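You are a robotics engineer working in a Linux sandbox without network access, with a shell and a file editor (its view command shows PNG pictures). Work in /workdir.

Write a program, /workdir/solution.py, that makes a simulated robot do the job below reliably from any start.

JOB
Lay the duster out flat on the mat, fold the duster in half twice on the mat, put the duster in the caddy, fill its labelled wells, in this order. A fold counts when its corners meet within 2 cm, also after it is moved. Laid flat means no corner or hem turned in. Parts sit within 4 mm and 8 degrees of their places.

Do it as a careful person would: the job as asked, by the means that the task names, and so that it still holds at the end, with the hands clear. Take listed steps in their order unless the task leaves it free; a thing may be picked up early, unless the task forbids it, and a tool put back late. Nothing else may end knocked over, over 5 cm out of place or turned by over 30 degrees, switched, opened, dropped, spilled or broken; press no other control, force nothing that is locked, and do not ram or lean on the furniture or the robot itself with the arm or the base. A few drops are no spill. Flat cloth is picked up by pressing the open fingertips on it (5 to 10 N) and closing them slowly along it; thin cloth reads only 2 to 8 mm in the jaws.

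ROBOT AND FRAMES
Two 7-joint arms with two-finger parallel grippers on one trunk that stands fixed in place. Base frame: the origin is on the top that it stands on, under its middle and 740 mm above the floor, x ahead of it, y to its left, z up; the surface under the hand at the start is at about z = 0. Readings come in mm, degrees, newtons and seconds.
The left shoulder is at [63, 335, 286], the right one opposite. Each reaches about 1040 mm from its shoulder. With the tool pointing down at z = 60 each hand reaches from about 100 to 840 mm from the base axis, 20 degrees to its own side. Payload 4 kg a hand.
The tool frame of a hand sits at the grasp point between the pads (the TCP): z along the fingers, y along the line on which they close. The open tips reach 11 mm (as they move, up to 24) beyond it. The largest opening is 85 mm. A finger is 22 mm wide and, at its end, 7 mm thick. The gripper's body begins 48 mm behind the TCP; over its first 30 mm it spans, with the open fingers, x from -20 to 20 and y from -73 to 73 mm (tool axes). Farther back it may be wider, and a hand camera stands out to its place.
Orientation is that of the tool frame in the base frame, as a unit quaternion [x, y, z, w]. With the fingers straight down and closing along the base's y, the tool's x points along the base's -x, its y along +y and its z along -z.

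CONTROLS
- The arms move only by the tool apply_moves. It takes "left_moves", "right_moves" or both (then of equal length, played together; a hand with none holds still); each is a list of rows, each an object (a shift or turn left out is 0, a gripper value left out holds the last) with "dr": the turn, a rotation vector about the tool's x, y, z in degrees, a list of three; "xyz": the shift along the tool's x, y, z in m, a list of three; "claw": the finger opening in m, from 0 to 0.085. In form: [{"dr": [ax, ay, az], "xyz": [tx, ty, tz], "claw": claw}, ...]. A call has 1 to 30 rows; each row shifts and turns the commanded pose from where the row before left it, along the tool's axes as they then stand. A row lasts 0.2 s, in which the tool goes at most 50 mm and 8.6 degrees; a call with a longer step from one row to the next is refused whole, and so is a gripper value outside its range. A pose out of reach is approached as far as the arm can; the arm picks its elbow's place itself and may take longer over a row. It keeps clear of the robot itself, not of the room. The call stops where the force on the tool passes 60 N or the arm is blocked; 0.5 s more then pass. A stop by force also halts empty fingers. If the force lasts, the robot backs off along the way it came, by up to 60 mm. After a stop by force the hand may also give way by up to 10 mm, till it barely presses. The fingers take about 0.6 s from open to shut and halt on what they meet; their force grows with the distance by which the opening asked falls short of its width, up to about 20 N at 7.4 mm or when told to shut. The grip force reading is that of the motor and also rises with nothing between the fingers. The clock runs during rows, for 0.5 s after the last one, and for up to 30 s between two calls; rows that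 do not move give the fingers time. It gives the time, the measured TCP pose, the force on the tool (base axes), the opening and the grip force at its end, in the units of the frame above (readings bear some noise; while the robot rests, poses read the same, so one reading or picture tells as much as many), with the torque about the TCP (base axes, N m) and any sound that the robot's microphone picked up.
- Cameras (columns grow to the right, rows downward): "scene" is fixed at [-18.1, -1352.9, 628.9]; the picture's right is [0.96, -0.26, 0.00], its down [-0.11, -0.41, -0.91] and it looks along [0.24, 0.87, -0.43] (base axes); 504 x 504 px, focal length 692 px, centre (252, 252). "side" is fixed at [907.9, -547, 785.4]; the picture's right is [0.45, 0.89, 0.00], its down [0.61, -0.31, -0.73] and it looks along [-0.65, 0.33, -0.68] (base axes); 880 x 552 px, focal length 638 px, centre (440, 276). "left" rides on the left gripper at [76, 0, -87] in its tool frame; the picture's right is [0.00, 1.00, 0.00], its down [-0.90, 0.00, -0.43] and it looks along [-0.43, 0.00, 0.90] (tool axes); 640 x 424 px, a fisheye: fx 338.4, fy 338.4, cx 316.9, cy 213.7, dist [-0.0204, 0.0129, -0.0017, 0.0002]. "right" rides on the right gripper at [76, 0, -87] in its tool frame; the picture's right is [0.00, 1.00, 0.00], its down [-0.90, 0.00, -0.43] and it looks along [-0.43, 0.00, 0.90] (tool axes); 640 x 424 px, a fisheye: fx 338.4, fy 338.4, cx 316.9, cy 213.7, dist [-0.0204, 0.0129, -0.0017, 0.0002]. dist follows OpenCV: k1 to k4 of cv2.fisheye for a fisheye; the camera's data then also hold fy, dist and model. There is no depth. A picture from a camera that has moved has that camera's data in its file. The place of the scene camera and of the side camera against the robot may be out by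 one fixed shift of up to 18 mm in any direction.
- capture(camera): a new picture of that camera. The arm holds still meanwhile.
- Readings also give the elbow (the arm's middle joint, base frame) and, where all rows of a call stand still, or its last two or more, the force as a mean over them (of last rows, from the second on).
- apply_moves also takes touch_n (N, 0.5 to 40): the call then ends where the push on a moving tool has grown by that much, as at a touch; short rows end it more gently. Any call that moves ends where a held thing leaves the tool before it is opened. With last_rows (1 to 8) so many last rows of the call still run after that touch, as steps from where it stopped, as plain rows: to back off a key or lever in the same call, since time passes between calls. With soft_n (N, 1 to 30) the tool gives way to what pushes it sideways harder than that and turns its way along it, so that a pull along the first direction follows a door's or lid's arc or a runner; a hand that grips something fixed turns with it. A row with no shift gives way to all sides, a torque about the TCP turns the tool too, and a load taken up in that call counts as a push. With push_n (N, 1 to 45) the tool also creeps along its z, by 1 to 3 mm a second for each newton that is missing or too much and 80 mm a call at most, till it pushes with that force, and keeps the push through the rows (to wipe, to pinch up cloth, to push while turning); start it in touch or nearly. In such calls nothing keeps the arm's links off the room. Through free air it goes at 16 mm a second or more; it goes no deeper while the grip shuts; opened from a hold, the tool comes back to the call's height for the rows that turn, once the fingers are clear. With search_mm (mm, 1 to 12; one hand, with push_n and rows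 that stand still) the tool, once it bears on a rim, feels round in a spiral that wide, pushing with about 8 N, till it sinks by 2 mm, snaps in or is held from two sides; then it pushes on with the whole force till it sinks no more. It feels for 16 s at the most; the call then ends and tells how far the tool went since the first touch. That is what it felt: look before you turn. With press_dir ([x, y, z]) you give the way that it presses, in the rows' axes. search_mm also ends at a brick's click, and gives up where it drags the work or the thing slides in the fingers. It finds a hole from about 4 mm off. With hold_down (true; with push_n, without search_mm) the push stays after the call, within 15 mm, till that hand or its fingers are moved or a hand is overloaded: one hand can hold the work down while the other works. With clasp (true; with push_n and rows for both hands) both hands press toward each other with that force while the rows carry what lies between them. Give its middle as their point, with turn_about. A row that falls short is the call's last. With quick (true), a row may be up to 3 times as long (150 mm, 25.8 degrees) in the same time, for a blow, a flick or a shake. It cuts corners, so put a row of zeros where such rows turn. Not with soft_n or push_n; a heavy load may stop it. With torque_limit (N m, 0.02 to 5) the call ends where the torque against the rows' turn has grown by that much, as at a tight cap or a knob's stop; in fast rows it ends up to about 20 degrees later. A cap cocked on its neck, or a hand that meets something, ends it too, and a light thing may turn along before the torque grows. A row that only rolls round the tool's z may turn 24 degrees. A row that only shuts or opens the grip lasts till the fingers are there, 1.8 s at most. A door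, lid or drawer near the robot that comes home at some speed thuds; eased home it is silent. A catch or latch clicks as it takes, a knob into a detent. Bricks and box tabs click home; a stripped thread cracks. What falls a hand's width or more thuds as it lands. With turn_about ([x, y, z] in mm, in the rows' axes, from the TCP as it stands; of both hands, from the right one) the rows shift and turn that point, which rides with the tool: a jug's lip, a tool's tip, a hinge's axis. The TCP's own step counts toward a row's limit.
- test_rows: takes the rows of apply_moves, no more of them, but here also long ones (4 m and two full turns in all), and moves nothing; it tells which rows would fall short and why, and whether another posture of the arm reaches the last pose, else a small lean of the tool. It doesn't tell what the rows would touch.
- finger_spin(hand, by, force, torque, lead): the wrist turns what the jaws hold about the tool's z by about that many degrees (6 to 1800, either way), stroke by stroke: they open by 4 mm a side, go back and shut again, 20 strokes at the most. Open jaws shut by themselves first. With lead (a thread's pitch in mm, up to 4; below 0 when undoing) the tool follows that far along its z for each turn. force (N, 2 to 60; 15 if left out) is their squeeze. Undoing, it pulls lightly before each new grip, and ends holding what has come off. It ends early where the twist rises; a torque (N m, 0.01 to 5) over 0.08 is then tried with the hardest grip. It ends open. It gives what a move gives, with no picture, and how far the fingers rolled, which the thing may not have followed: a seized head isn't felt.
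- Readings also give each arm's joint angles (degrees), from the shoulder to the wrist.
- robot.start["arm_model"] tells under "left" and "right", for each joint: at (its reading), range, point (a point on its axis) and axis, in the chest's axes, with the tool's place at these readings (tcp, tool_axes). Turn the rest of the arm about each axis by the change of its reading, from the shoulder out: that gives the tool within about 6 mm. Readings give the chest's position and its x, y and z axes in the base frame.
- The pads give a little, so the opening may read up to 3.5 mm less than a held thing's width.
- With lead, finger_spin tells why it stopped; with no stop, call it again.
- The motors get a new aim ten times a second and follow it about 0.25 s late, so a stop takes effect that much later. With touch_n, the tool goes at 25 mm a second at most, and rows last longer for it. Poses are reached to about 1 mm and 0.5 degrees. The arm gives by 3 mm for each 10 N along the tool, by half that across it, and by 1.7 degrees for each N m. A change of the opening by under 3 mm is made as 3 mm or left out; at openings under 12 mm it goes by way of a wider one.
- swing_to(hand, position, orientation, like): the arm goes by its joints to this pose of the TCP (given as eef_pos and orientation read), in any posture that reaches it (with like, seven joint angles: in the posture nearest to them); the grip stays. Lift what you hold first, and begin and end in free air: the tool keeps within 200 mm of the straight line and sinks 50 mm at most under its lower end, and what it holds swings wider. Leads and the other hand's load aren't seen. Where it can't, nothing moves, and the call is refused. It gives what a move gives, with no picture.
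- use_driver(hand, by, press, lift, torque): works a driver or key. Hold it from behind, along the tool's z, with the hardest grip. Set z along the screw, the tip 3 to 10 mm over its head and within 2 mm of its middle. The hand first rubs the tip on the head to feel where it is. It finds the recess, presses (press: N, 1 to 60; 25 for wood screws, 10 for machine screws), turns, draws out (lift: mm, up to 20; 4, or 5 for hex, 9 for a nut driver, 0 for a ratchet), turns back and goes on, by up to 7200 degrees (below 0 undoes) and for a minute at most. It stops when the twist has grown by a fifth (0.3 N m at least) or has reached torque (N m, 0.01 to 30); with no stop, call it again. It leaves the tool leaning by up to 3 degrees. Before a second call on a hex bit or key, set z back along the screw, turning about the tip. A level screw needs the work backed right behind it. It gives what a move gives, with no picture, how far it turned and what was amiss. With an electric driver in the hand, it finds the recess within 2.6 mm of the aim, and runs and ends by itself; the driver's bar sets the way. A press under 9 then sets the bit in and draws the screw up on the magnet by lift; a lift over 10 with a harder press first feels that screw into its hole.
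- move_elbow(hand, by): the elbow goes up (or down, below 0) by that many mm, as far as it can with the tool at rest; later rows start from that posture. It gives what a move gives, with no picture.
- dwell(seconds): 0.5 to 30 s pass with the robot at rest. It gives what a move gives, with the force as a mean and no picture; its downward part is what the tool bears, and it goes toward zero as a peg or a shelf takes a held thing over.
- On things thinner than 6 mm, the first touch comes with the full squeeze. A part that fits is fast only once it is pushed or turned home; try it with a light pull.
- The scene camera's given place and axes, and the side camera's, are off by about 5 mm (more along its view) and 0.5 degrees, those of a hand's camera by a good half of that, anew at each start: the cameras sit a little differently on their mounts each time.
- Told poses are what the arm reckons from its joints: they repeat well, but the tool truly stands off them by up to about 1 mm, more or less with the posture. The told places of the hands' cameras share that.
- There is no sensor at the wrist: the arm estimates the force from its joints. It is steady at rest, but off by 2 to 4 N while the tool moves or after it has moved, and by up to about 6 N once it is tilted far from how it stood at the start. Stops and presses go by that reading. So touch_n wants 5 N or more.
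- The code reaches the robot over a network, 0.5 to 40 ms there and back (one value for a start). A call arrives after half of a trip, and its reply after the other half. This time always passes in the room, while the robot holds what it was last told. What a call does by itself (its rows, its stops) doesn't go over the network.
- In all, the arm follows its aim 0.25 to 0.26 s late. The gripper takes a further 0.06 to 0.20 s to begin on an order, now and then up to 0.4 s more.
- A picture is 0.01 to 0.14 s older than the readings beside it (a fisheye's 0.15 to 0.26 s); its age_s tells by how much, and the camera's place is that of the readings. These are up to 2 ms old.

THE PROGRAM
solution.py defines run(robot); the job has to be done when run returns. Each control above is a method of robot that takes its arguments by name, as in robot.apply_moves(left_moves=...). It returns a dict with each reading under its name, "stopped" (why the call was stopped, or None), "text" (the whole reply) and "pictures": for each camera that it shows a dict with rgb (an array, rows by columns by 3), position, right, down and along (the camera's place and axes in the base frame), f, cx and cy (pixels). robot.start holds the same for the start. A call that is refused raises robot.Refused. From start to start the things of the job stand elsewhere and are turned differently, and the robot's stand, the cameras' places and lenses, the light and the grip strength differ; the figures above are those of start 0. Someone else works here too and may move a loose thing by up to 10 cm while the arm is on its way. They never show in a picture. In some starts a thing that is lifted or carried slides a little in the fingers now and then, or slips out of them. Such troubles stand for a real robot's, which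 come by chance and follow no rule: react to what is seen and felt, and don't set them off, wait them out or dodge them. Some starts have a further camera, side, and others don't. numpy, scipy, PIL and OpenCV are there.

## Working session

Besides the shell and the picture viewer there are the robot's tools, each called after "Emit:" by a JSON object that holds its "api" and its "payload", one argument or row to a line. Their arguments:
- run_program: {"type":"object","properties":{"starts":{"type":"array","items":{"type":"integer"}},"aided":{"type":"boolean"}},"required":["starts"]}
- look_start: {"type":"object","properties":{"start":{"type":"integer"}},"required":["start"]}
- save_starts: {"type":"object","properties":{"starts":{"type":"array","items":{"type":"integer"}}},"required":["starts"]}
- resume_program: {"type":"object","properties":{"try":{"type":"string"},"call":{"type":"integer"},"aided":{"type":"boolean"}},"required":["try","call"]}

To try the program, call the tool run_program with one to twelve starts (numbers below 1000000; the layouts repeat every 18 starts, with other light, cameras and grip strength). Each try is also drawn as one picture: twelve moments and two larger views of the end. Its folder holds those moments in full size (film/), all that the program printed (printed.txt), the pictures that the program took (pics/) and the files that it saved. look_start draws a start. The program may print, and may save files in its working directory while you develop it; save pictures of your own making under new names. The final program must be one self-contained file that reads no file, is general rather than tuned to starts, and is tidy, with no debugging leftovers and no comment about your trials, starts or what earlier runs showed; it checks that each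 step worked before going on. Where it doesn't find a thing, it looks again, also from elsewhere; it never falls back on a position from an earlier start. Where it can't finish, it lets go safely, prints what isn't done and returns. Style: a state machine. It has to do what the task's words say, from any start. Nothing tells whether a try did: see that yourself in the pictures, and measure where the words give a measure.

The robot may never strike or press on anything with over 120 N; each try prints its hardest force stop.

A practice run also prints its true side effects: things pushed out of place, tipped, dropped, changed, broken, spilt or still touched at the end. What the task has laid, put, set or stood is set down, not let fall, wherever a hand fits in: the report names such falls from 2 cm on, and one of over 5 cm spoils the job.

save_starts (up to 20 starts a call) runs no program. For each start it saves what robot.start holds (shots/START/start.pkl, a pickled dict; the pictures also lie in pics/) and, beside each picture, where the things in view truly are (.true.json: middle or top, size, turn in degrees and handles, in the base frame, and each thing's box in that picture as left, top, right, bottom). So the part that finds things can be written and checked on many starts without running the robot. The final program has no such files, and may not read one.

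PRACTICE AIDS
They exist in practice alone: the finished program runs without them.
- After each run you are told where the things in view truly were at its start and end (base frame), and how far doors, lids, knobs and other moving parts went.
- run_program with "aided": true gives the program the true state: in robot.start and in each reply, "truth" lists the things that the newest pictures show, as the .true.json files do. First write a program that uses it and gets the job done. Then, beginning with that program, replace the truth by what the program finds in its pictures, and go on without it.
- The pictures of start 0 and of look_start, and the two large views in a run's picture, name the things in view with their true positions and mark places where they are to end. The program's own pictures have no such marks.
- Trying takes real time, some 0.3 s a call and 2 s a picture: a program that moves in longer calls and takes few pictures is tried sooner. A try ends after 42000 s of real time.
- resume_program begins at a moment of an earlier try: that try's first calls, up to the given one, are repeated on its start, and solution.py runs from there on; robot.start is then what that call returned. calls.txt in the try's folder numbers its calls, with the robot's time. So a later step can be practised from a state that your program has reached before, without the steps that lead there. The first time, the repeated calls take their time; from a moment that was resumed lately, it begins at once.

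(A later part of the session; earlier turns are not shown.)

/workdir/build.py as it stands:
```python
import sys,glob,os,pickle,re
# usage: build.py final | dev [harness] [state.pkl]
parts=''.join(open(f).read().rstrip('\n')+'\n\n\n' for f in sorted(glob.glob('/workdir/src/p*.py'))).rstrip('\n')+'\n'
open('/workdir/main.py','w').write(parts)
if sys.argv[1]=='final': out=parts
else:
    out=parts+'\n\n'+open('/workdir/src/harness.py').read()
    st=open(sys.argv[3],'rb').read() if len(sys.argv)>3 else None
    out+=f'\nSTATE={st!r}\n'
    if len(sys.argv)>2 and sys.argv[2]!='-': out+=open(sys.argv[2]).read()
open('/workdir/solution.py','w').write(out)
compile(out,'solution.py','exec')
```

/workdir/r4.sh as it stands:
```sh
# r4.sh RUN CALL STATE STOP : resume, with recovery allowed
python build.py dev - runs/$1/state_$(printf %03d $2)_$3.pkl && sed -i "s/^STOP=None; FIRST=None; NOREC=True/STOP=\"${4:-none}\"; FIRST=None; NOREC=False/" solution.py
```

```bash
cd /workdir; ls runs/192_start165 | grep state | head -20; sh r4.sh 192_start165 180 lay_anew fold_once; grep -n "cloth \[\|own \[" runs/192_start165/log.txt | sed -n 1,60p | cut -c1-200 | tail -45
```

```text
state_000_survey.pkl
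state_012_park.pkl
state_025_park.pkl
state_038_park.pkl
state_051_park.pkl
state_064_spread.pkl
state_078_smooth.pkl
state_180_lay_anew.pkl
113:#47 capture right own [[491, -186, 12], [677, -107, 5], [619, 43, 5], [397, -6, 5]] D 297/297 open 0.35 top 55.0
127:#53 capture right own [[491, -186, 12], [677, -107, 5], [619, 43, 5], [397, -6, 5]] D 297/297 open 0.35 top 55.0
138:#58 capture right own [[491, -186, 12], [677, -107, 5], [619, 43, 5], [397, -6, 5]] D 297/297 open 0.35 top 55.0
142:#60 capture right own [[491, -186, 12], [677, -107, 5], [619, 43, 5], [397, -6, 5]] D 297/297 open 0.35 top 55.0
156:#66 capture right own [[491, -186, 12], [677, -107, 5], [619, 43, 5], [397, -6, 5]] D 297/297 open 0.35 top 55.0
162:      own [[494, -185, 9], [677, -107, 5], [619, 43, 5], [397, -6, 5]] D 297/297 open 0.35 top 55.0
165:      own [[480, -177, 5], [677, -107, 5], [619, 43, 5], [397, -6, 5]] D 297/297 open 0.34 top 56.0
168:      own [[480, -177, 5], [677, -107, 5], [619, 43, 5], [397, -5, 5]] D 298/298 open 0.34 top 56.0
171:      own [[480, -177, 5], [677, -108, 5], [619, 43, 5], [404, -20, 5]] D 286/286 open 0.34 top 56.0
175:      own [[483, -179, 68], [677, -108, 5], [619, 43, 5], [407, -23, 63]] D 283/289 open 0.34 top 92.0
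179:      own [[310, -85, 382], [346, -93, 96], [330, 251, 93], [301, 220, 385]] D 345/444 open 0.2 top 414.0
183:      own [[74, -100, 134], [292, -101, 1], [250, 223, 1], [63, 217, 141]] D 392/416 open 0.62 top 167.0
187:      own [[-84, -114, 4], [243, -103, 3], [244, 197, 2], [-93, 204, 12]] D 455/456 open 0.86 top 35.0
191:      own [[-98, -110, 3], [243, -103, 3], [244, 197, 2], [-97, 213, 5]] D 464/464 open 0.88 top 31.0
195:      own [[-98, -110, 3], [243, -103, 3], [244, 197, 2], [-98, 214, 4]] D 465/465 open 0.88 top 30.0
199:#78 capture right own [[-98, -110, 3], [243, -103, 3], [244, 197, 2], [-98, 214, 4]] D 465/465 open 0.88 top 30.0
200:   cloth [[-90, -108], [249, -100], [249, 228], [-102, 209]] sides [338.9 327.7 351.2 317.1] area 0.841 blunt [15.6 15.6 15.6 14.1]
205:      own [[-98, -110, 3], [244, -103, 3], [244, 197, 2], [-96, 215, 3]] D 465/465 open 0.89 top 27.0
209:      own [[-106, -103, 3], [251, -132, 4], [257, 166, 1], [-90, 227, 3]] D 495/495 open 0.9 top 23.0
213:      own [[-113, -93, 3], [237, -121, 3], [251, 172, 1], [-95, 221, 3]] D 477/477 open 0.89 top 30.0
217:#83 capture right own [[-113, -93, 3], [237, -121, 3], [251, 172, 1], [-95, 221, 3]] D 477/477 open 0.89 top 30.0
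218:   cloth [[-108, -90], [239, -120], [258, 201], [-101, 224]] sides [348.8 320.7 360.3 314.3] area 0.841 blunt [15.6 15.6 14.2 15. ]
225:      own [[-114, -94, 3], [237, -121, 3], [250, 173, 1], [-95, 221, 3]] D 477/477 open 0.89 top 30.0
229:      own [[-95, -127, 5], [260, -103, 1], [255, 194, 1], [-97, 228, 4]] D 486/486 open 0.91 top 21.0
233:      own [[-93, -126, 4], [260, -103, 1], [253, 195, 1], [-97, 228, 4]] D 486/486 open 0.91 top 21.0
237:#89 capture right own [[-93, -126, 4], [260, -103, 1], [253, 195, 1], [-97, 228, 4]] D 486/486 open 0.91 top 21.0
238:   cloth [[-88, -123], [261, -100], [258, 224], [-91, 229]] sides [350.2 323.5 348.9 351.8] area 0.869 blunt [14.1 18.4 15.6 14.1]
242:      own [[-93, -126, 4], [260, -103, 1], [253, 195, 1], [-98, 230, 6]] D 488/488 open 0.91 top 20.0
246:      own [[-103, -135, 3], [258, -134, 1], [252, 166, 1], [-101, 224, 6]] D 507/507 open 0.95 top 19.0
250:      own [[-103, -136, 3], [256, -130, 1], [251, 168, 1], [-100, 222, 5]] D 501/501 open 0.94 top 21.0
254:#94 capture right own [[-103, -136, 3], [256, -130, 1], [251, 168, 1], [-100, 222, 5]] D 501/501 open 0.94 top 21.0
255:   cloth [[-98, -133], [258, -127], [258, 197], [-94, 223]] sides [355.1 323.1 352.5 356. ] area 0.901 blunt [14.1 18.4 15.6 14.1]
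259:      own [[-103, -135, 4], [256, -130, 1], [251, 168, 1], [-100, 222, 5]] D 501/501 open 0.94 top 21.0
263:      own [[-100, -132, 13], [257, -105, 1], [256, 194, 1], [-97, 221, 4]] D 482/483 open 0.91 top 21.0
267:      own [[-90, -128, 5], [262, -102, 1], [254, 196, 1], [-97, 223, 3]] D 484/484 open 0.92 top 21.0
271:#99 capture right own [[-90, -128, 5], [262, -102, 1], [254, 196, 1], [-97, 223, 3]] D 484/484 open 0.92 top 21.0
272:   cloth [[-86, -127], [263, -101], [259, 223], [-89, 221]] sides [350.4 323.4 348.  348. ] area 0.861 blunt [12.7 17.7 14.8 17. ]
277:      own [[-93, -129, 5], [265, -93, 1], [192, 117, 3], [-93, 226, 4]] D 479/479 open 0.76 top 47.0
280:      own [[-93, -129, 5], [265, -93, 1], [192, 117, 3], [-93, 226, 4]] D 479/479 open 0.76 top 49.0
284:#104 capture right own [[-93, -129, 5], [265, -93, 1], [192, 117, 3], [-93, 226, 4]] D 479/479 open 0.76 top 49.0
285:   cloth [[-88, -128], [267, -91], [201, 146], [-86, 226]] sides [356.7 245.6 298.1 354.1] area 0.729 blunt [12.7 19.8 14.9 14.1]
289:      own [[-93, -129, 6], [265, -93, 1], [192, 118, 3], [-93, 226, 4]] D 479/479 open 0.77 top 49.0
293:      own [[-100, -132, 4], [261, -104, 1], [228, 163, 3], [-95, 226, 4]] D 485/485 open 0.86 top 31.0
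297:      own [[-98, -132, 4], [261, -104, 1], [228, 166, 3], [-95, 226, 4]] D 485/485 open 0.86 top 31.0
301:#109 capture right own [[-98, -132, 4], [261, -104, 1], [228, 166, 3], [-95, 226, 4]] D 485/485 open 0.86 top 31.0
```

Emit:
{"api": "resume_program", "payload": {
  "try": "192_start165",
  "call": 180,
  "aided": true
}}

```text
start 165: the program ran to its end; ended at 978 s after 244 calls; force stops 0; side effects: none; picture: runs/193_start165/film.png
truly, at the start (base frame, mm): duster middle [456.0, -515.0, 17.0], its own corners [[326.0, -582.0, 12.0], [513.0, -657.0, 5.0], [578.0, -510.0, 5.0], [387.0, -388.0, 5.0]], 35% lying open; mat top [110.0, -103.0, 2.0], turned 45.0 degrees; caddy top [454.0, -515.0, 4.0], turned 67.0 degrees; caddy middle [469.0, -479.0, 13.0], turned -23.0 degrees; tool oil dropper middle [194.0, -448.0, 54.0], turned -1.0 degrees; polish tin middle [360.0, -206.0, 24.0], turned 28.0 degrees; grease stick middle [229.0, -393.0, 40.0], turned -55.0 degrees; round brush middle [353.0, -293.0, 53.0], turned -21.0 degrees; deep twenty-four socket middle [584.0, -682.0, 33.0], turned -57.0 degrees; short thirty-two socket middle [524.0, -744.0, 19.0], turned 151.0 degrees; tall socket extension middle [638.0, -740.0, 63.0], turned -75.0 degrees; spark plug socket middle [641.0, -624.0, 32.0], turned -66.0 degrees; deep eighteen socket middle [576.0, -797.0, 33.0], turned 165.0 degrees; deep twenty-seven socket middle [698.0, -679.0, 33.0], turned -60.0 degrees; drive adaptor middle [705.0, -565.0, 20.0], turned -58.0 degrees; short twenty-four socket middle [756.0, -619.0, 19.0], turned 175.0 degrees
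truly, at the end (base frame, mm): duster middle [179.0, -125.0, 5.0], its own corners [[246.0, 49.0, 3.0], [-1.0, -192.0, 7.0], [195.0, -371.0, 3.0], [393.0, -79.0, 8.0]], 76% lying open; mat top [110.0, -103.0, 2.0], turned 45.0 degrees; caddy top [454.0, -515.0, 4.0], turned 67.0 degrees; caddy middle [469.0, -479.0, 13.0], turned -23.0 degrees; tool oil dropper middle [592.0, -144.0, 54.0], turned 14.0 degrees; polish tin middle [712.0, -329.0, 23.0], turned 28.0 degrees; grease stick middle [642.0, -194.0, 40.0], turned 35.0 degrees; round brush middle [694.0, -247.0, 53.0], turned -21.0 degrees
lay_anew: the duster does not lie open
smooth: a move fell short of its pose
smooth: a move fell short of its pose
smooth: a move fell short of its pose
smooth: a move fell short of its pose
smooth: a move fell short of its pose
smooth: a move fell short of its pose
smooth: a move fell short of its pose
smooth: a move fell short of its pose
Not done: lay the duster flat, fold it once, fold it again, put it in the caddy, put the oil in its well, put the polish in its well, put the grease in its well, put the brush in its well.
```

```bash
cd /workdir; grep -v "^      true\|standing\|lying" runs/193_start165/log.txt | cut -c1-210 | head -150
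```

```text
== lay_anew after call 180 rt=676 cpu=1
#181 t=405.8 ap l [-70.1 198.3  29.7] F=[ 0.1 -0.4  1.5] gap=0.0 J=[ 55  31  -7 137  17  12 -32] 
     > left joints allow a turn about the tool's z of: [270.0, -230.0]
      own [[-86, -128, 4], [213, -23, 3], [255, 196, 1], [-95, 227, 6]] D 470/470 open 0.79 top 33.0
#182 t=412.1 ap l [-44.8 321.2  25.6] F=[ 0.5 -3.   7.8] gap=0.0 J=[ 27  33 -10 134  24  14 -14] 
     > left joints allow a turn about the tool's z of: [240.0, -260.0]
      own [[-105, 1, 29], [204, -47, 3], [264, 218, 1], [-64, 351, 8]] D 480/480 open 0.89 top 29.0
#183 t=413.2 ap l [-45.  321.8 153. ] F=[ 0.1 -0.4  0.5] gap=0.0 J=[ 14  14 -26 125  10  42  -1] 
     > left joints allow a turn about the tool's z of: [250.0, -190.0]
      own [[-105, 1, 29], [204, -47, 3], [265, 218, 1], [-62, 351, 2]] D 479/479 open 0.89 top 29.0
#184 t=414.8 ap l [-74.7 266.6 300.4] F=[ 0.3  0.6 -0.6] gap=85.1 J=[ 14  -4 -29 111  -2  72   3] 
#184 t=414.8 ap r [105.6  42.4 398.2] F=[ 1.5 -1.2  1.3] gap=85.1 J=[ 31 -20 -11 106  -4  81   3] 
     > left joints allow a turn about the tool's z of: [170.0, -180.0] right joints allow a turn about the tool's z of: [230.0, -260.0]
#185 capture right own [[-105, 1, 29], [204, -47, 3], [265, 218, 1], [-62, 351, 2]] D 479/479 open 0.89 top 29.0
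#186 t=416.9 sw l [-74.4 266.4 300.3] F=[0.9 0.1 0.2] gap=85.1 J=[ 43  -4  -2 112   0  72  -1] 
   cloth [[-104, 4], [206, -45], [281, 245], [-61, 336]] sides [314.6 300.  353.9 335.4] area 0.848 blunt [49.4 19.4 18.  14.4]
== lay_anew after call 186 rt=715 cpu=1
#187 t=420.7 ap l [-45.  306.2  29.7] F=[-0.2 -0.1 -0.2] gap=36.3 J=[ 39  32   2 134  -3  15  10] 
#187 t=420.7 ap r [245.6 226.6  30. ] F=[ 0.5 -0.2  1.9] gap=36.3 J=[ 25  41  -6 107   7  32 -80] 
     > left joints allow a turn about the tool's z of: [240.0, -260.0] right joints allow a turn about the tool's z of: [160.0, -310.0]
      own [[-105, 1, 29], [204, -47, 3], [266, 219, 1], [-62, 351, 2]] D 479/479 open 0.89 top 29.0
#188 t=421.6 ap r [245.7 226.3  30.2] F=[0.4 0.  1.9] gap=33.7 J=[ 25  41  -6 107   7  32 -80] 
     > right joints allow a turn about the tool's z of: [160.0, -310.0]
#189 t=422.4 ap r [247.2 225.8  30.3] F=[ 0.2 -1.1  1.6] gap=33.7 J=[ 24  41  -6 108   7  32 -80] 
     > right joints allow a turn about the tool's z of: [160.0, -310.0]
      own [[-105, 1, 29], [204, -47, 3], [267, 218, 1], [-62, 351, 2]] D 479/479 open 0.89 top 29.0
#190 t=430.5 ap r [247.6 229.4  27.5] F=[1.2 4.7 6.1] gap=7.9 J=[ 25  41  -6 108   7  31 -80] 
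     > right joints allow a turn about the tool's z of: [160.0, -310.0]
      own [[-105, 1, 29], [206, -50, 3], [265, 228, 4], [-60, 351, 2]] D 482/482 open 0.88 top 29.0
#191 t=431.8 ap r [247.2 228.8  29.2] F=[1.4 5.1 4.5] gap=7.6 J=[ 25  41  -6 108   7  31 -80] 
     > right joints allow a turn about the tool's z of: [160.0, -310.0]
      own [[-105, 1, 29], [206, -50, 3], [264, 228, 6], [-60, 351, 2]] D 482/482 open 0.88 top 29.0
#192 t=434.1 ap r [246.6 229.4  29.2] F=[-0.4  0.1  1.9] gap=29.0 J=[ 25  41  -6 108   7  31 -80] 
     > right joints allow a turn about the tool's z of: [160.0, -310.0]
      own [[-105, 1, 29], [210, -46, 3], [268, 230, 9], [-58, 351, 2]] D 479/479 open 0.88 top 29.0
#193 t=434.8 ap r [246.5 222.   29.5] F=[-0.4  0.8  1.4] gap=29.0 J=[ 25  41  -6 108   7  32 -80] 
     > right joints allow a turn about the tool's z of: [160.0, -310.0]
      own [[-105, 1, 29], [210, -46, 3], [269, 225, 9], [-58, 351, 2]] D 479/479 open 0.88 top 29.0
#194 t=443.0 ap r [246.9 222.7  27.9] F=[1.6 2.2 6.3] gap=4.3 J=[ 25  41  -5 108   7  32 -80] 
     > right joints allow a turn about the tool's z of: [160.0, -310.0]
      own [[-105, 1, 29], [210, -46, 3], [260, 214, 1], [-55, 351, 1]] D 477/477 open 0.87 top 29.0
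#195 t=444.3 ap r [246.6 221.8  30.3] F=[1.4 0.7 3.8] gap=4.3 J=[ 26  40  -5 108   7  33 -80] 
     > right joints allow a turn about the tool's z of: [160.0, -310.0]
      own [[-105, 1, 29], [210, -46, 3], [264, 209, 1], [-55, 351, 1]] D 477/477 open 0.87 top 29.0
#196 t=445.4 ap r [246.5 221.7  30.3] F=[1.4 0.7 3.8] gap=25.1 J=[ 26  40  -5 108   7  33 -80] 
     > right joints allow a turn about the tool's z of: [160.0, -310.0]
      own [[-105, 1, 29], [210, -46, 3], [267, 214, 1], [-55, 351, 1]] D 477/477 open 0.88 top 29.0
#197 t=446.1 ap r [246.6 225.6  30. ] F=[1.1 0.6 2. ] gap=25.1 J=[ 25  41  -6 108   7  32 -80] 
     > right joints allow a turn about the tool's z of: [160.0, -310.0]
#198 t=458.2 ap r [247.  226.3  27.4] F=[ 1.7 -1.4  6.8] gap=5.3 J=[ 25  41  -5 107   7  32 -80] 
     > right joints allow a turn about the tool's z of: [160.0, -310.0]
      own [[-105, 3, 29], [210, -46, 3], [262, 215, 1], [-55, 351, 1]] D 477/477 open 0.87 top 29.0
#199 t=459.5 ap r [247.1 226.4  28.8] F=[1.3 0.3 1. ] gap=5.3 J=[ 25  41  -5 107   7  32 -80] 
     > right joints allow a turn about the tool's z of: [160.0, -310.0]
      own [[-105, 3, 29], [210, -46, 3], [262, 214, 1], [-55, 351, 1]] D 477/477 open 0.87 top 29.0
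#200 t=460.9 ap r [247.  225.9  28.6] F=[0.8 0.  0.7] gap=21.1 J=[ 25  41  -5 107   7  32 -80] 
     > right joints allow a turn about the tool's z of: [160.0, -310.0]
      own [[-105, 3, 29], [210, -46, 3], [264, 211, 1], [-55, 351, 1]] D 477/477 open 0.87 top 29.0
#201 t=461.6 ap r [246.1 225.5  31. ] F=[ 0.4 -0.7  2.7] gap=21.1 J=[ 25  40  -6 108   6  32 -80] 
     > right joints allow a turn about the tool's z of: [160.0, -310.0]
      own [[-105, 3, 29], [210, -46, 3], [265, 213, 1], [-55, 351, 1]] D 477/477 open 0.88 top 29.0
#202 t=465.7 ap r [247.4 226.3  27.4] F=[1.3 1.  6. ] gap=3.3 J=[ 25  41  -5 108   6  31 -79] 
     > right joints allow a turn about the tool's z of: [160.0, -310.0]
      own [[-105, 3, 29], [210, -46, 3], [263, 214, 1], [-52, 351, 1]] D 476/476 open 0.87 top 29.0
#203 t=467.0 ap r [246.7 225.9  28.5] F=[0.8 1.5 3.4] gap=2.3 J=[ 25  41  -5 108   6  32 -79] 
     > right joints allow a turn about the tool's z of: [160.0, -310.0]
      own [[-105, 3, 29], [216, -41, 3], [262, 212, 1], [-52, 351, 1]] D 475/475 open 0.86 top 29.0
#204 t=467.9 ap l [-45.  305.8  30.2] F=[-0.5 -0.6  0. ] gap=33.3 J=[ 39  32   2 134  -3  15  10] 
     > left joints allow a turn about the tool's z of: [240.0, -260.0]
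#205 t=468.6 ap l [-45.  305.8  30.2] F=[-0.5 -0.6 -0.1] gap=33.3 J=[ 39  32   2 134  -3  15  10] 
     > left joints allow a turn about the tool's z of: [240.0, -260.0]
#206 t=472.3 ap l [-44.1 305.8  26. ] F=[0.2 0.6 6.8] gap=2.3 J=[ 40  32   2 134  -3  14  10] 
     > left joints allow a turn about the tool's z of: [240.0, -260.0]
      own [[-111, 19, 29], [215, -41, 3], [262, 212, 1], [-54, 333, 10]] D 461/461 open 0.85 top 29.0
#207 t=473.6 ap l [-44.2 305.5  27.5] F=[0.4 0.2 1.1] gap=2.3 J=[ 40  32   2 134  -3  14  10] 
     > left joints allow a turn about the tool's z of: [240.0, -260.0]
      own [[-111, 19, 29], [215, -41, 3], [262, 212, 1], [-56, 334, 6]] D 463/463 open 0.85 top 29.0
#208 t=475.2 ap l [-43.8 305.5  87.9] F=[ 1.1 -0.1 -0.3] gap=2.3 J=[ 40  22   3 131  -2  27   9] 
#208 t=475.2 ap r [245.9 225.1  88.4] F=[0.9 0.2 1.2] gap=2.3 J=[ 24  34  -6 106   5  40 -78] 
     > left joints allow a turn about the tool's z of: [250.0, -260.0] right joints allow a turn about the tool's z of: [160.0, -310.0]
      own [[-128, 36, 14], [221, -22, 3], [273, 233, 29], [-57, 310, 35]] D 447/447 open 0.78 top 78.0
#209 t=479.9 ap l [313.4 210.6 421.5] F=[-1.  -1.3  2.6] gap=2.3 J=[49 29 -2 54  1 70  4] 
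#209 t=479.9 ap r [324.6 -62.3 421.4] F=[1.2 2.1 2.2] gap=2.3 J=[ 16  -9  18  93   6  98 -18] 
     > left joints allow a turn about the tool's z of: [190.0, -200.0] right joints allow a turn about the tool's z of: [160.0, -240.0]
      own [[359, 202, 102], [320, -129, 147], [347, -49, 361], [330, 222, 370]] D 352/416 open 0.11 top 421.0
#210 t=481.7 sw l [313.7 210.6 421.3] F=[ 0.4 -0.6  3.4] gap=2.3 J=[54 28  8 54 -6 70  8] 
      own [[338, 206, 101], [308, -125, 143], [348, -49, 360], [330, 222, 370]] D 348/415 open 0.11 top 421.0
#211 t=483.1 ap l [312.8 210.2 422.1] F=[-0.1 -3.8  2.7] gap=2.6 J=[53 28  8 54 -6 70  9] stopped in row 2 (left hand): the force on the tool changed by as much as was asked; the commanded pose now lies on the 
#211 t=483.1 ap r [325.6 -70.2 421.8] F=[0.6 4.9 3.3] gap=2.3 J=[ 16 -10  19  94   7  98 -17] stopped in row 2 (left hand): the force on the tool changed by as much as was asked; the commanded pose now lies on 
     > left joints allow a turn about the tool's z of: [180.0, -200.0] right joints allow a turn about the tool's z of: [160.0, -240.0] stopped in row 2 (left hand): the force on the tool changed by as much as 
      own [[347, 196, 104], [291, -128, 143], [346, -50, 363], [330, 221, 371]] D 351/418 open 0.12 top 421.0
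#212 t=487.0 ap l [ 86.2 202.3 172. ] F=[ 0.4 -6.2  2. ] gap=2.6 J=[ 58  20   4 112   0  39   6] 
#212 t=487.0 ap r [ 88.2 -69.6 170.6] F=[2.1 6.7 3.8] gap=2.3 J=[ 40  11 -20 132   1  62 -72] 
     > left joints allow a turn about the tool's z of: [230.0, -230.0] right joints allow a turn about the tool's z of: [110.0, -360.0]
      own [[236, 202, 4], [144, -134, 3], [108, -63, 110], [88, 215, 118]] D 354/372 open 0.36 top 163.0
#213 t=489.7 ap l [-66.3 190.4  37.4] F=[-0.6 -6.9  2. ] gap=2.6 J=[ 51  30  -6 137  -8  13  17] 
#213 t=489.7 ap r [-68.1 -88.9  38. ] F=[0.8 5.9 4.3] gap=2.3 J=[  74   33  -21  140   -4   18 -104] 
     > left joints allow a turn about the tool's z of: [240.0, -260.0] right joints allow a turn about the tool's z of: [150.0, -80.0]
      own [[204, 182, 3], [120, -149, 3], [-32, -80, 7], [-60, 207, 21]] D 399/399 open 0.64 top 30.0
#214 t=491.9 ap l [-66.1 189.3  38.1] F=[ 0.  -0.1  1.3] gap=35.6 J=[ 51  30  -6 137  -8  13  17] 
#214 t=491.9 ap r [-68.  -87.5  39.1] F=[-0.4 -0.6  0.1] gap=35.3 J=[  74   32  -20  140   -4   18 -104] 
     > left joints allow a turn about the tool's z of: [240.0, -260.0] right joints allow a turn about the tool's z of: [150.0, -90.0]
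      own [[204, 182, 3], [117, -150, 3], [-28, -83, 19], [-45, 211, 6]] D 396/396 open 0.66 top 33.0
#215 t=493.2 ap l [-56.6 202.2 156.8] F=[ 0.1 -0.4  0.2] gap=35.6 J=[ 50  11  -4 127  -6  42  15] 
#215 t=493.2 ap r [-57.3 -96.6 157.3] F=[-0.1 -0.   3. ] gap=35.3 J=[ 64   9 -27 133 -11  48 -98] 
     > left joints allow a turn about the tool's z of: [260.0, -240.0] right joints allow a turn about the tool's z of: [80.0, -360.0]
      own [[204, 182, 3], [117, -150, 3], [-29, -76, 21], [-44, 212, 5]] D 396/396 open 0.66 top 45.0
#216 t=495.7 ap l [-74.3 267.1 299.8] F=[ 0.6 -0.6 -0.6] gap=85.1 J=[ 46  -4   0 112   0  72   0] 
#216 t=495.7 ap r [ 84.6 -11.5 379.2] F=[ 1.4 -0.4  1.5] gap=84.8 J=[ 68 -27   1 113   6  82 -22] 
     > left joints allow a turn about the tool's z of: [180.0, -170.0] right joints allow a turn about the tool's z of: [240.0, -270.0]
#217 capture right own [[204, 182, 3], [117, -150, 3], [-29, -76, 21], [-44, 212, 5]] D 396/396 open 0.66 top 45.0
   cloth [[-90, -104], [124, -147], [210, 184], [-80, 214]] sides [218.6 341.3 290.7 318. ] area 0.632 blunt [32.  15.6 14.2 12.8]
!! TROUBLE the duster does not lie open
== recover after call 217 rt=1037 cpu=1
#218 t=496.7 ap l [-74.4 267.  299.5] F=[ 0.4 -0.6 -0.6] gap=85.1 J=[ 46  -4   0 112   0  72   0] 
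#218 t=496.7 ap r [ 84.5 -11.8 378.8] F=[ 1.5 -0.1  1.4] gap=84.8 J=[ 68 -27   1 113   6  82 -22] 
     > left joints allow a turn about the tool's z of: [180.0, -170.0] right joints allow a turn about the tool's z of: [240.0, -270.0]
#219 t=497.4 ap l [-74.4 267.  299.5] F=[ 0.5 -0.6 -0.6] gap=85.1 J=[ 46  -4   0 112   0  72   0] 
#219 t=497.4 ap r [ 84.5 -11.8 378.8] F=[ 1.6 -0.1  1.4] gap=84.8 J=[ 68 -27   1 113   6  82 -22] 
     > left joints allow a turn about the tool's z of: [180.0, -170.0] right joints allow a turn about the tool's z of: [240.0, -270.0]
#220 t=501.9 ap l [-74.5 266.9 299.7] F=[ 0.1  0.5 -0.6] gap=85.1 J=[ 46  -4   0 112   0  72   0] 
#220 t=501.9 ap r [372.2 219.8 279.5] F=[ 0.9 -0.9  1.5] gap=84.8 J=[  32   25   32   83  -18   75 -103] 
     > left joints allow a turn about the tool's z of: [180.0, -170.0] right joints allow a turn about the tool's z of: [110.0, -350.0]
#221 capture right own [[204, 182, 3], [117, -150, 3], [-29, -76, 21], [-44, 212, 5]] D 396/396 open 0.66 top 45.0
#222 t=506.4 ap r [213.8   2.5 368. ] F=[ 2.  -0.4  1.8] gap=84.8 J=[ 49 -26  20 114   5  78  14] 
     > right joints allow a turn about the tool's z of: [290.0, -240.0]
#223 capture right own [[204, 182, 3], [117, -150, 3], [-29, -76, 21], [-44, 212, 5]] D 396/396 open 0.66 top 45.0
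#224 t=510.3 ap r [378.4 -18.2 263.8] F=[1.9 0.2 1.8] gap=84.8 J=[ 22  10  41 107  -9  74 -13] 
     > right joints allow a turn about the tool's z of: [230.0, -190.0]
#225 capture right own [[204, 182, 3], [117, -150, 3], [-29, -76, 21], [-44, 212, 5]] D 396/396 open 0.66 top 45.0
#226 t=516.9 ap l [-74.6 266.8 299.7] F=[-0.   0.4 -0.6] gap=85.1 J=[ 46  -4   0 112   0  72   0] 
#226 t=516.9 ap r [275.8 -28.3 399.4] F=[1.5 0.2 1.8] gap=84.8 J=[ 46 -26  30 106   6  85  28] 
     > left joints allow a turn about the tool's z of: [180.0, -170.0] right joints allow a turn about the tool's z of: [240.0, -220.0]
#227 capture right own [[204, 182, 3], [117, -150, 3], [-29, -76, 21], [-44, 212, 5]] D 396/396 open 0.66 top 45.0
#228 t=520.3 sw r [275.8 -28.5 399.3] F=[1.  1.6 2.8] gap=84.8 J=[-14 -18  -1 105 -11  86  58] 
   cloth [[-100, -104], [121, -148], [206, 183], [-90, 213]] sides [225.4 341.6 297.  316.5] area 0.639 blunt [29.2 13.6 14.2 10.9]
#229 t=522.1 ap l [-74.5 267.  299.7] F=[ 0.5 -0.4  0.1] gap=85.1 J=[ 46  -4   0 112   0  72   0] 
#229 t=522.1 ap r [ 84.6 -20.9 378.3] F=[ 1.5 -1.8  1.6] gap=84.8 J=[-13 -38 -22 114 -22  92  36] 
     > left joints allow a turn about the tool's z of: [180.0, -170.0] right joints allow a turn about the tool's z of: [80.0, -280.0]
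#230 capture right own [[204, 182, 3], [117, -150, 3], [-29, -76, 21], [-44, 212, 5]] D 396/396 open 0.66 top 45.0
#231 t=526.2 sw r [ 84.  -21.5 378.6] F=[ 1.9 -0.8  1.6] gap=84.8 J=[ 63 -28  -1 114   4  82 -19] 
   cloth [[-93, -105], [121, -148], [206, 183], [-84, 212]] sides [218.6 340.7 291.  317.5] area 0.631 blunt [34.8 15.  14.2 13.1]
== lay_anew after call 231 rt=1124 cpu=6
#232 t=529.1 ap l [172.3 158.2  29.6] F=[ 0.5  0.6 -0.2] gap=0.0 J=[ 56  48  -2  89   2  44 -14] 
     > left joints allow a turn about the tool's z of: [230.0, -200.0]
#233 t=535.5 ap l [ 70.6 235.2  27.5] F=[ 1.3 -1.8  5.2] gap=0.0 J=[ 48  39  -3 113   4  28  -8] 
     > left joints allow a turn about the tool's z of: [240.0, -230.0]
      own [[100, 260, 5], [153, -73, 3], [-9, -52, 22], [-64, 218, 5]] D 363/363 open 0.58 top 47.0
#234 t=536.6 ap l [ 68.9 235.6 155.4] F=[ 0.8  0.4 -1.1] gap=0.0 J=[ 46  24  -5 106   3  49  -7] 
     > left joints allow a turn about the tool's z of: [240.0, -230.0]
```

View /workdir/runs/193_start165/film.png

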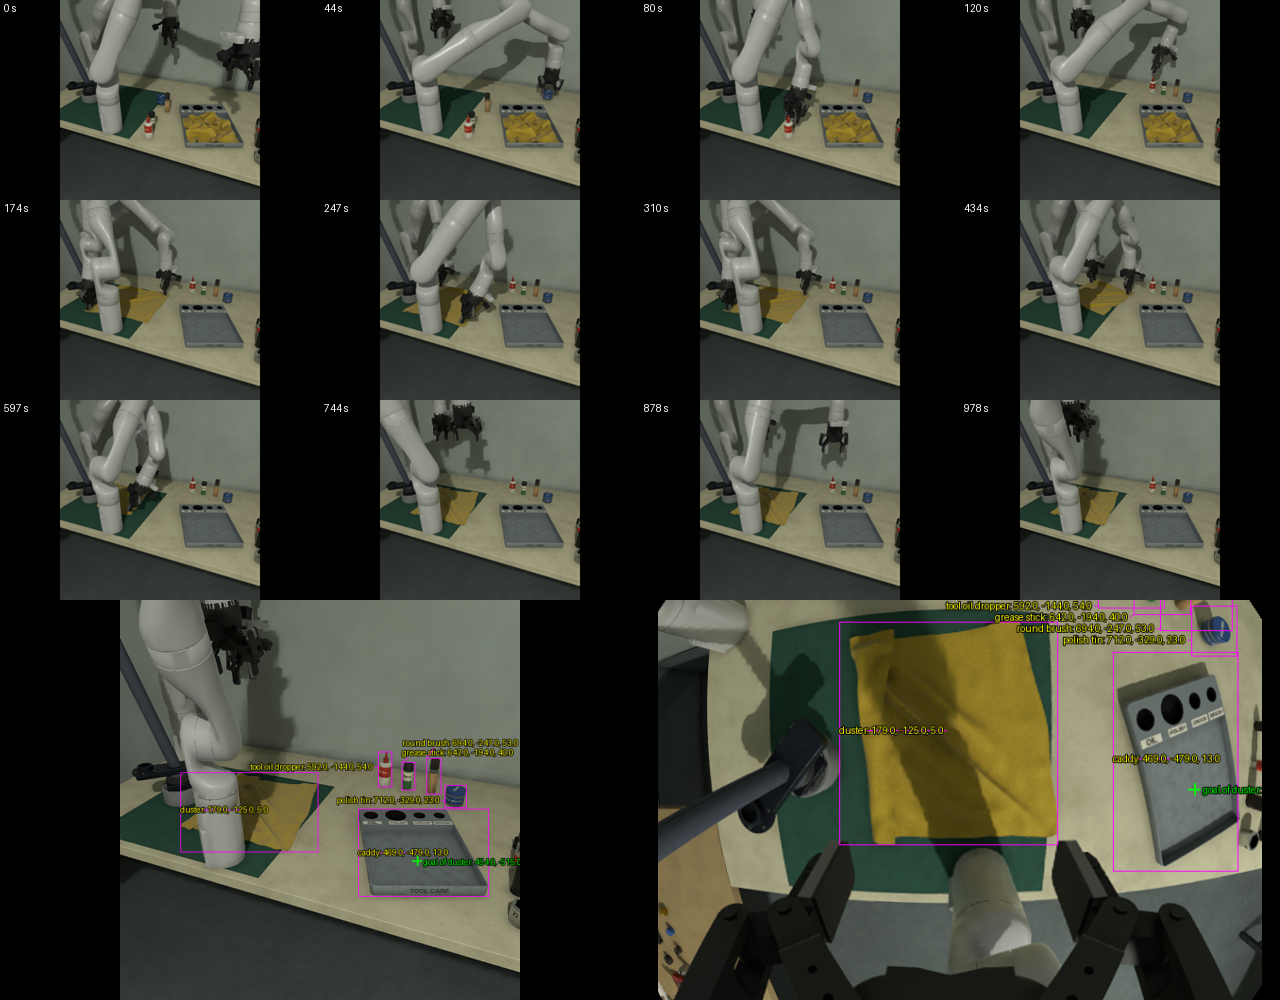

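```bash
cd /workdir; grep -v "^      true\|standing\|lying\|^     > \(left\|right\) joints allow a turn about the tool's z of: \[[-0-9., ]*\]\( right joints allow a turn about the tool's z of: \[[-0-9., ]*\]\)\?$" runs/193_start165/log.txt | cut -c1-330 | awk '/^#234/{f=1} f' | head -90
```

```text
#234 t=536.6 ap l [ 68.9 235.6 155.4] F=[ 0.8  0.4 -1.1] gap=0.0 J=[ 46  24  -5 106   3  49  -7] 
      own [[98, 274, 2], [153, -73, 3], [-9, -52, 22], [-64, 218, 5]] D 363/363 open 0.6 top 47.0
#235 t=538.4 ap l [-73.7 266.2 300.3] F=[ 1.  -0.3 -0.8] gap=85.1 J=[ 40  -4  -5 112   0  72   0] 
#235 t=538.4 ap r [105.3  42.8 397.8] F=[ 0.4 -0.3  2.6] gap=84.8 J=[ 62 -20   6 107   5  80 -12] 
#236 capture right own [[98, 274, 2], [153, -73, 3], [-9, -52, 22], [-64, 218, 5]] D 363/363 open 0.6 top 47.0
   cloth [[-60, -103], [158, -69], [102, 274], [-103, 213]] sides [220.6 347.2 213.6 318.4] area 0.565 blunt [29.4 17.8 15.8 11.4]
== lay_anew after call 236 rt=1161 cpu=6
#237 t=541.6 ap l [ 81.5 241.8  29.2] F=[0.1 0.1 1.1] gap=36.0 J=[ 47  40  -3 110   4  30  -8] 
#237 t=541.6 ap r [134.7 -44.9  32. ] F=[ 1.6 -0.7  2.7] gap=36.0 J=[ 30  38  19 141 -39  36  27] 
#238 t=542.5 ap r [134.8 -44.8  32. ] F=[ 1.6 -0.7  2.6] gap=32.7 J=[ 30  38  19 141 -39  36  27] 
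#239 t=543.2 ap r [134.8 -44.8  33. ] F=[ 2.  -0.1  2.8] gap=32.7 J=[ 30  38  19 141 -39  36  26] 
#240 t=550.8 ap r [134.4 -44.4  29.8] F=[ 2.6 -0.6  7.7] gap=0.0 J=[ 30  39  19 141 -40  36  26] 
      own [[98, 274, 2], [147, -61, 3], [-10, -51, 22], [-64, 218, 5]] D 349/349 open 0.59 top 47.0
#241 t=552.1 ap r [134.1 -44.1  31.2] F=[1.5 0.2 2.2] gap=0.0 J=[ 30  39  19 141 -40  36  26] 
      own [[98, 274, 2], [151, -66, 3], [-10, -51, 22], [-64, 218, 5]] D 356/356 open 0.59 top 47.0
#242 t=553.4 ap r [134.2 -44.1  31.1] F=[1.6 0.2 1.9] gap=36.0 J=[ 30  39  19 141 -40  36  26] 
      own [[104, 274, 2], [158, -81, 3], [-9, -52, 25], [-64, 217, 5]] D 372/372 open 0.62 top 47.0
#243 t=554.1 ap r [134.6 -45.3  32. ] F=[0.7 0.6 2.9] gap=36.0 J=[ 30  38  19 141 -39  36  27] 
#244 t=557.8 ap r [134.5 -45.4  29.6] F=[2.4 0.  6.7] gap=0.0 J=[ 29  39  18 141 -40  35  28] 
      own [[104, 274, 2], [139, -71, 3], [-9, -52, 24], [-64, 217, 5]] D 352/352 open 0.61 top 47.0
#245 t=559.1 ap r [134.4 -45.4  30.8] F=[ 2.  -0.6  3.3] gap=0.0 J=[ 29  38  18 141 -40  35  27] 
      own [[104, 274, 2], [144, -72, 3], [-9, -52, 24], [-64, 217, 5]] D 357/357 open 0.6 top 47.0
#246 t=560.5 ap r [134.3 -45.5  30.8] F=[ 2.  -0.8  3.4] gap=38.9 J=[ 29  38  18 141 -40  35  27] 
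      own [[108, 271, 2], [157, -85, 3], [-9, -52, 25], [-64, 217, 5]] D 374/374 open 0.62 top 47.0
#247 t=561.2 ap r [135.1 -44.3  32.6] F=[2.3 0.  2.7] gap=38.9 J=[ 30  38  19 141 -39  36  26] 
      own [[108, 271, 2], [156, -84, 3], [-9, -52, 25], [-64, 217, 5]] D 373/373 open 0.62 top 47.0
#248 t=564.3 ap r [134.5 -45.1  29.3] F=[1.3 0.6 7.3] gap=1.7 J=[ 30  39  18 141 -39  36  26] 
      own [[109, 270, 1], [154, -68, 3], [-10, -51, 24], [-64, 217, 5]] D 359/359 open 0.61 top 47.0
#249 t=565.6 ap r [134.8 -44.8  30.7] F=[ 0.4 -0.6  2. ] gap=1.7 J=[ 30  39  19 141 -39  36  26] 
      own [[109, 270, 1], [154, -68, 3], [-10, -51, 24], [-64, 217, 5]] D 359/359 open 0.61 top 46.0
#250 t=566.9 ap r [134.8 -44.8  30.7] F=[ 0.3 -0.7  1.6] gap=41.6 J=[ 30  39  19 141 -39  36  26] 
      own [[108, 271, 2], [158, -86, 3], [-10, -51, 25], [-64, 217, 5]] D 375/375 open 0.62 top 46.0
#251 t=567.6 ap r [134.8 -44.8  32.7] F=[ 1.5 -0.4  1.5] gap=41.6 J=[ 30  38  19 141 -39  36  26] 
      own [[108, 271, 2], [157, -85, 3], [-10, -51, 24], [-64, 217, 5]] D 374/374 open 0.62 top 46.0
#252 t=572.1 ap r [134.6 -44.7  30.1] F=[ 1.3 -0.1  5.4] gap=2.0 J=[ 29  39  18 141 -40  35  27] 
      own [[109, 270, 1], [152, -66, 3], [-10, -51, 24], [-64, 217, 5]] D 356/356 open 0.61 top 46.0
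#253 t=573.5 ap r [134.7 -44.5  31.9] F=[ 1.3 -0.6  1.1] gap=2.0 J=[ 29  38  18 141 -40  35  27] 
      own [[109, 270, 1], [152, -64, 3], [-10, -51, 24], [-64, 217, 5]] D 355/355 open 0.61 top 46.0
#254 t=574.4 ap l [ 81.2 241.9  29.5] F=[0.1 0.1 1. ] gap=32.7 J=[ 47  40  -3 110   4  30  -8] 
#255 t=575.1 ap l [ 81.  240.3  30.7] F=[ 1.1 -0.3  0.4] gap=32.7 J=[ 47  39  -3 110   4  30  -8] 
      own [[110, 269, 1], [152, -64, 3], [-10, -51, 24], [-64, 217, 5]] D 355/355 open 0.61 top 46.0
#256 t=578.6 ap l [ 82.1 239.5  27.5] F=[ 0.  -1.6  5.3] gap=0.7 J=[ 47  40  -3 111   4  29  -8] 
      own [[113, 272, 1], [152, -64, 3], [-6, -42, 22], [-78, 223, 5]] D 368/368 open 0.61 top 46.0
#257 t=579.9 ap l [ 82.  240.5  28.7] F=[ 0.1 -1.6  0.7] gap=0.7 J=[ 47  40  -3 111   4  29  -8] 
      own [[112, 271, 2], [152, -64, 3], [-5, -42, 22], [-78, 223, 5]] D 368/368 open 0.61 top 46.0
#258 t=581.2 ap l [ 82.  240.5  28.6] F=[-0.1 -0.6  1.2] gap=35.6 J=[ 47  40  -3 111   4  29  -8] 
      own [[117, 266, 1], [152, -64, 3], [-7, -42, 22], [-78, 223, 5]] D 368/368 open 0.62 top 46.0
#259 t=581.9 ap l [ 80.6 241.3  29.6] F=[ 0.3 -1.3  0.7] gap=35.6 J=[ 46  39  -4 111   4  30  -7] 
#260 t=585.2 ap l [ 81.2 239.4  27.4] F=[ 0.4 -2.7  4.4] gap=0.0 J=[ 46  40  -4 111   4  29  -7] 
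      own [[121, 272, 3], [152, -64, 3], [-4, -36, 22], [-88, 226, 5]] D 377/377 open 0.62 top 45.0
#261 t=586.6 ap l [ 80.3 240.8  27.4] F=[ 0.6 -1.  -0.2] gap=0.0 J=[ 47  40  -3 111   4  30  -8] 
      own [[120, 270, 1], [152, -64, 3], [-4, -37, 22], [-88, 226, 5]] D 377/377 open 0.62 top 46.0
#262 t=587.9 ap l [ 80.3 240.9  28.5] F=[ 1.7 -0.8 -1.4] gap=38.9 J=[ 47  40  -3 111   4  30  -8] 
      own [[124, 269, 1], [152, -64, 3], [-5, -37, 22], [-88, 226, 5]] D 377/377 open 0.62 top 45.0
#263 t=588.7 ap l [ 81.5 240.3  30. ] F=[-0.4  0.4  0.2] gap=38.9 J=[ 47  39  -3 110   4  30  -8] 
#264 t=596.9 ap l [ 82.  238.6  27.7] F=[-1.1 -2.8  6.1] gap=8.9 J=[ 47  40  -3 111   4  30  -8] 
      own [[128, 261, 11], [151, -64, 3], [-1, -28, 22], [-99, 232, 5]] D 387/387 open 0.62 top 45.0
#265 t=598.2 ap l [ 81.2 237.6  28.9] F=[ 1.6 -5.7  0.9] gap=2.3 J=[ 46  40  -4 111   4  30  -8] 
      own [[132, 250, 9], [151, -64, 3], [0, -20, 23], [-103, 236, 5]] D 393/393 open 0.61 top 45.0
#266 t=599.7 ap l [ 81.7 237.5  88. ] F=[ 1.6 -5.4 -1.2] gap=2.3 J=[ 46  33  -4 108   3  39  -7] 
#266 t=599.7 ap r [135.5 -42.9  91.8] F=[0.6 5.4 0.5] gap=2.0 J=[ 35  26  25 139 -28  47  15] 
      own [[121, 261, 64], [145, -57, 44], [9, -11, 24], [-96, 243, 5]] D 385/387 open 0.58 top 79.0
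#267 t=604.1 ap l [314.1 208.  421.8] F=[ 0.4 -1.3  2.6] gap=2.0 J=[47 29 -8 54  6 70  1] 
#267 t=604.1 ap r [325.4 -58.1 420.4] F=[ 0.4 -0.4  2.1] gap=2.0 J=[ 51 -12  44  94  12 100 -27] 
      own [[372, 216, 414], [351, -71, 378], [313, -62, 70], [336, 284, 124]] D 355/446 open 0.16 top 431.0
#268 t=605.5 sw l [314.  208.4 422.6] F=[0.1 1.1 2.1] gap=2.0 J=[55 28  8 54 -5 70  7] 
      own [[373, 217, 415], [351, -71, 378], [293, -61, 71], [303, 285, 122]] D 360/449 open 0.18 top 432.0
#269 t=607.2 ap l [313.2 215.1 421.2] F=[ 1.1 -3.8  3.1] gap=2.0 J=[53 28  8 55 -6 69  9] stopped in row 2 (left hand): the force on the tool changed by as much as was asked; the commanded pose now lies on the row's line, as far along as the tool got
#269 t=607.2 ap r [324.3 -72.5 420.8] F=[-0.5  4.9  1.9] gap=2.0 J=[ 52 -16  43  95  14 100 -29] stopped in row 2 (left hand): the force on the tool changed by as much as was asked; the commanded pose now lies on the row's line, as far along as the tool got
     > left joints allow a turn about the tool's z of: [180.0, -200.0] right joints allow a turn about the tool's z of: [160.0, -240.0] stopped in row 2 (left hand): the force on the tool changed by as much as was asked; the commanded pose now lies on the row's line, as far along as the tool got
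      own [[369, 226, 413], [351, -85, 378], [324, -64, 79], [298, 281, 118]] D 369/452 open 0.15 top 430.0
#270 t=611.1 ap l [ 86.9 208.4 172.7] F=[ 1.1 -5.7  1.8] gap=2.0 J=[ 57  19   4 112   0  39   6] 
#270 t=611.1 ap r [ 88.  -72.1 170.5] F=[1.8 6.6 2.3] gap=2.0 J=[ 66   9   9 134  -2  62 -65] 
      own [[138, 218, 149], [117, -91, 131], [271, -62, 2], [188, 284, 1]] D 382/404 open 0.5 top 167.0
#271 t=613.8 ap l [-66.2 195.3  37.1] F=[ 1.6 -7.6  1.8] gap=2.0 J=[ 51  30  -6 137  -8  12  17] 
#271 t=613.8 ap r [-66.6 -91.4  37.2] F=[0.4 7.1 2.4] gap=2.0 J=[ 86  31  -4 141 -29  20 -78] 
      own [[-30, 213, 8], [-40, -115, 8], [221, -63, 8], [160, 284, 5]] D 446/446 open 0.8 top 30.0
#272 t=616.4 ap l [-65.3 193.7  37.6] F=[ 0.4 -0.1  0.2] gap=35.3 J=[ 51  30  -6 137  -8  13  17] 
#272 t=616.4 ap r [-67.4 -87.5  38.1] F=[-0.5  0.8  1.3] gap=34.6 J=[ 86  31  -4 141 -28  20 -78] 
      own [[-6, 209, 7], [-43, -122, 6], [223, -62, 8], [152, 285, 4]] D 452/452 open 0.8 top 20.0
#273 t=617.6 ap l [-56.1 206.6 156.4] F=[ 0.3  0.8 -0.4] gap=35.3 J=[ 50  11  -3 127  -6  42  16] 
#273 t=617.6 ap r [-56.4 -98.6 156.8] F=[0.1 1.3 1.4] gap=34.6 J=[ 88   8  -1 134 -15  49 -93] 
#274 t=620.1 ap l [-75.  267.1 299.4] F=[ 0.8 -0.6 -0.3] gap=85.1 J=[ 46  -4   0 112   0  72   0] 
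#274 t=620.1 ap r [ 84.8 -11.1 377.7] F=[ 0.2 -0.1  0.9] gap=85.1 J=[ 95 -29  13 114  14  84 -38] 
#275 capture right own [[-6, 209, 7], [-43, -122, 6], [223, -62, 8], [152, 285, 4]] D 452/452 open 0.8 top 20.0
   cloth [[-69, -124], [229, -63], [168, 260], [-88, 228]] sides [304.4 328.7 258.5 352.1] area 0.76 blunt [12.8 16.4 15.  14.2]
== smooth after call 275 rt=1470 cpu=6
#276 t=623.9 ap l [140.2 243.   28.1] F=[ 0.4 -1.2  1.3] gap=0.0 J=[49 44  1 98  0 38 -3] 
#276 t=623.9 ap r [ -48.9 -105.8   28.4] F=[ 1.5 -1.1  9.2] gap=0.0 J=[ 98  33  13 145 -53  23 -74] 
      own [[-6, 209, 7], [-49, -122, 6], [223, -62, 8], [152, 285, 6]] D 454/454 open 0.8 top 20.0
```

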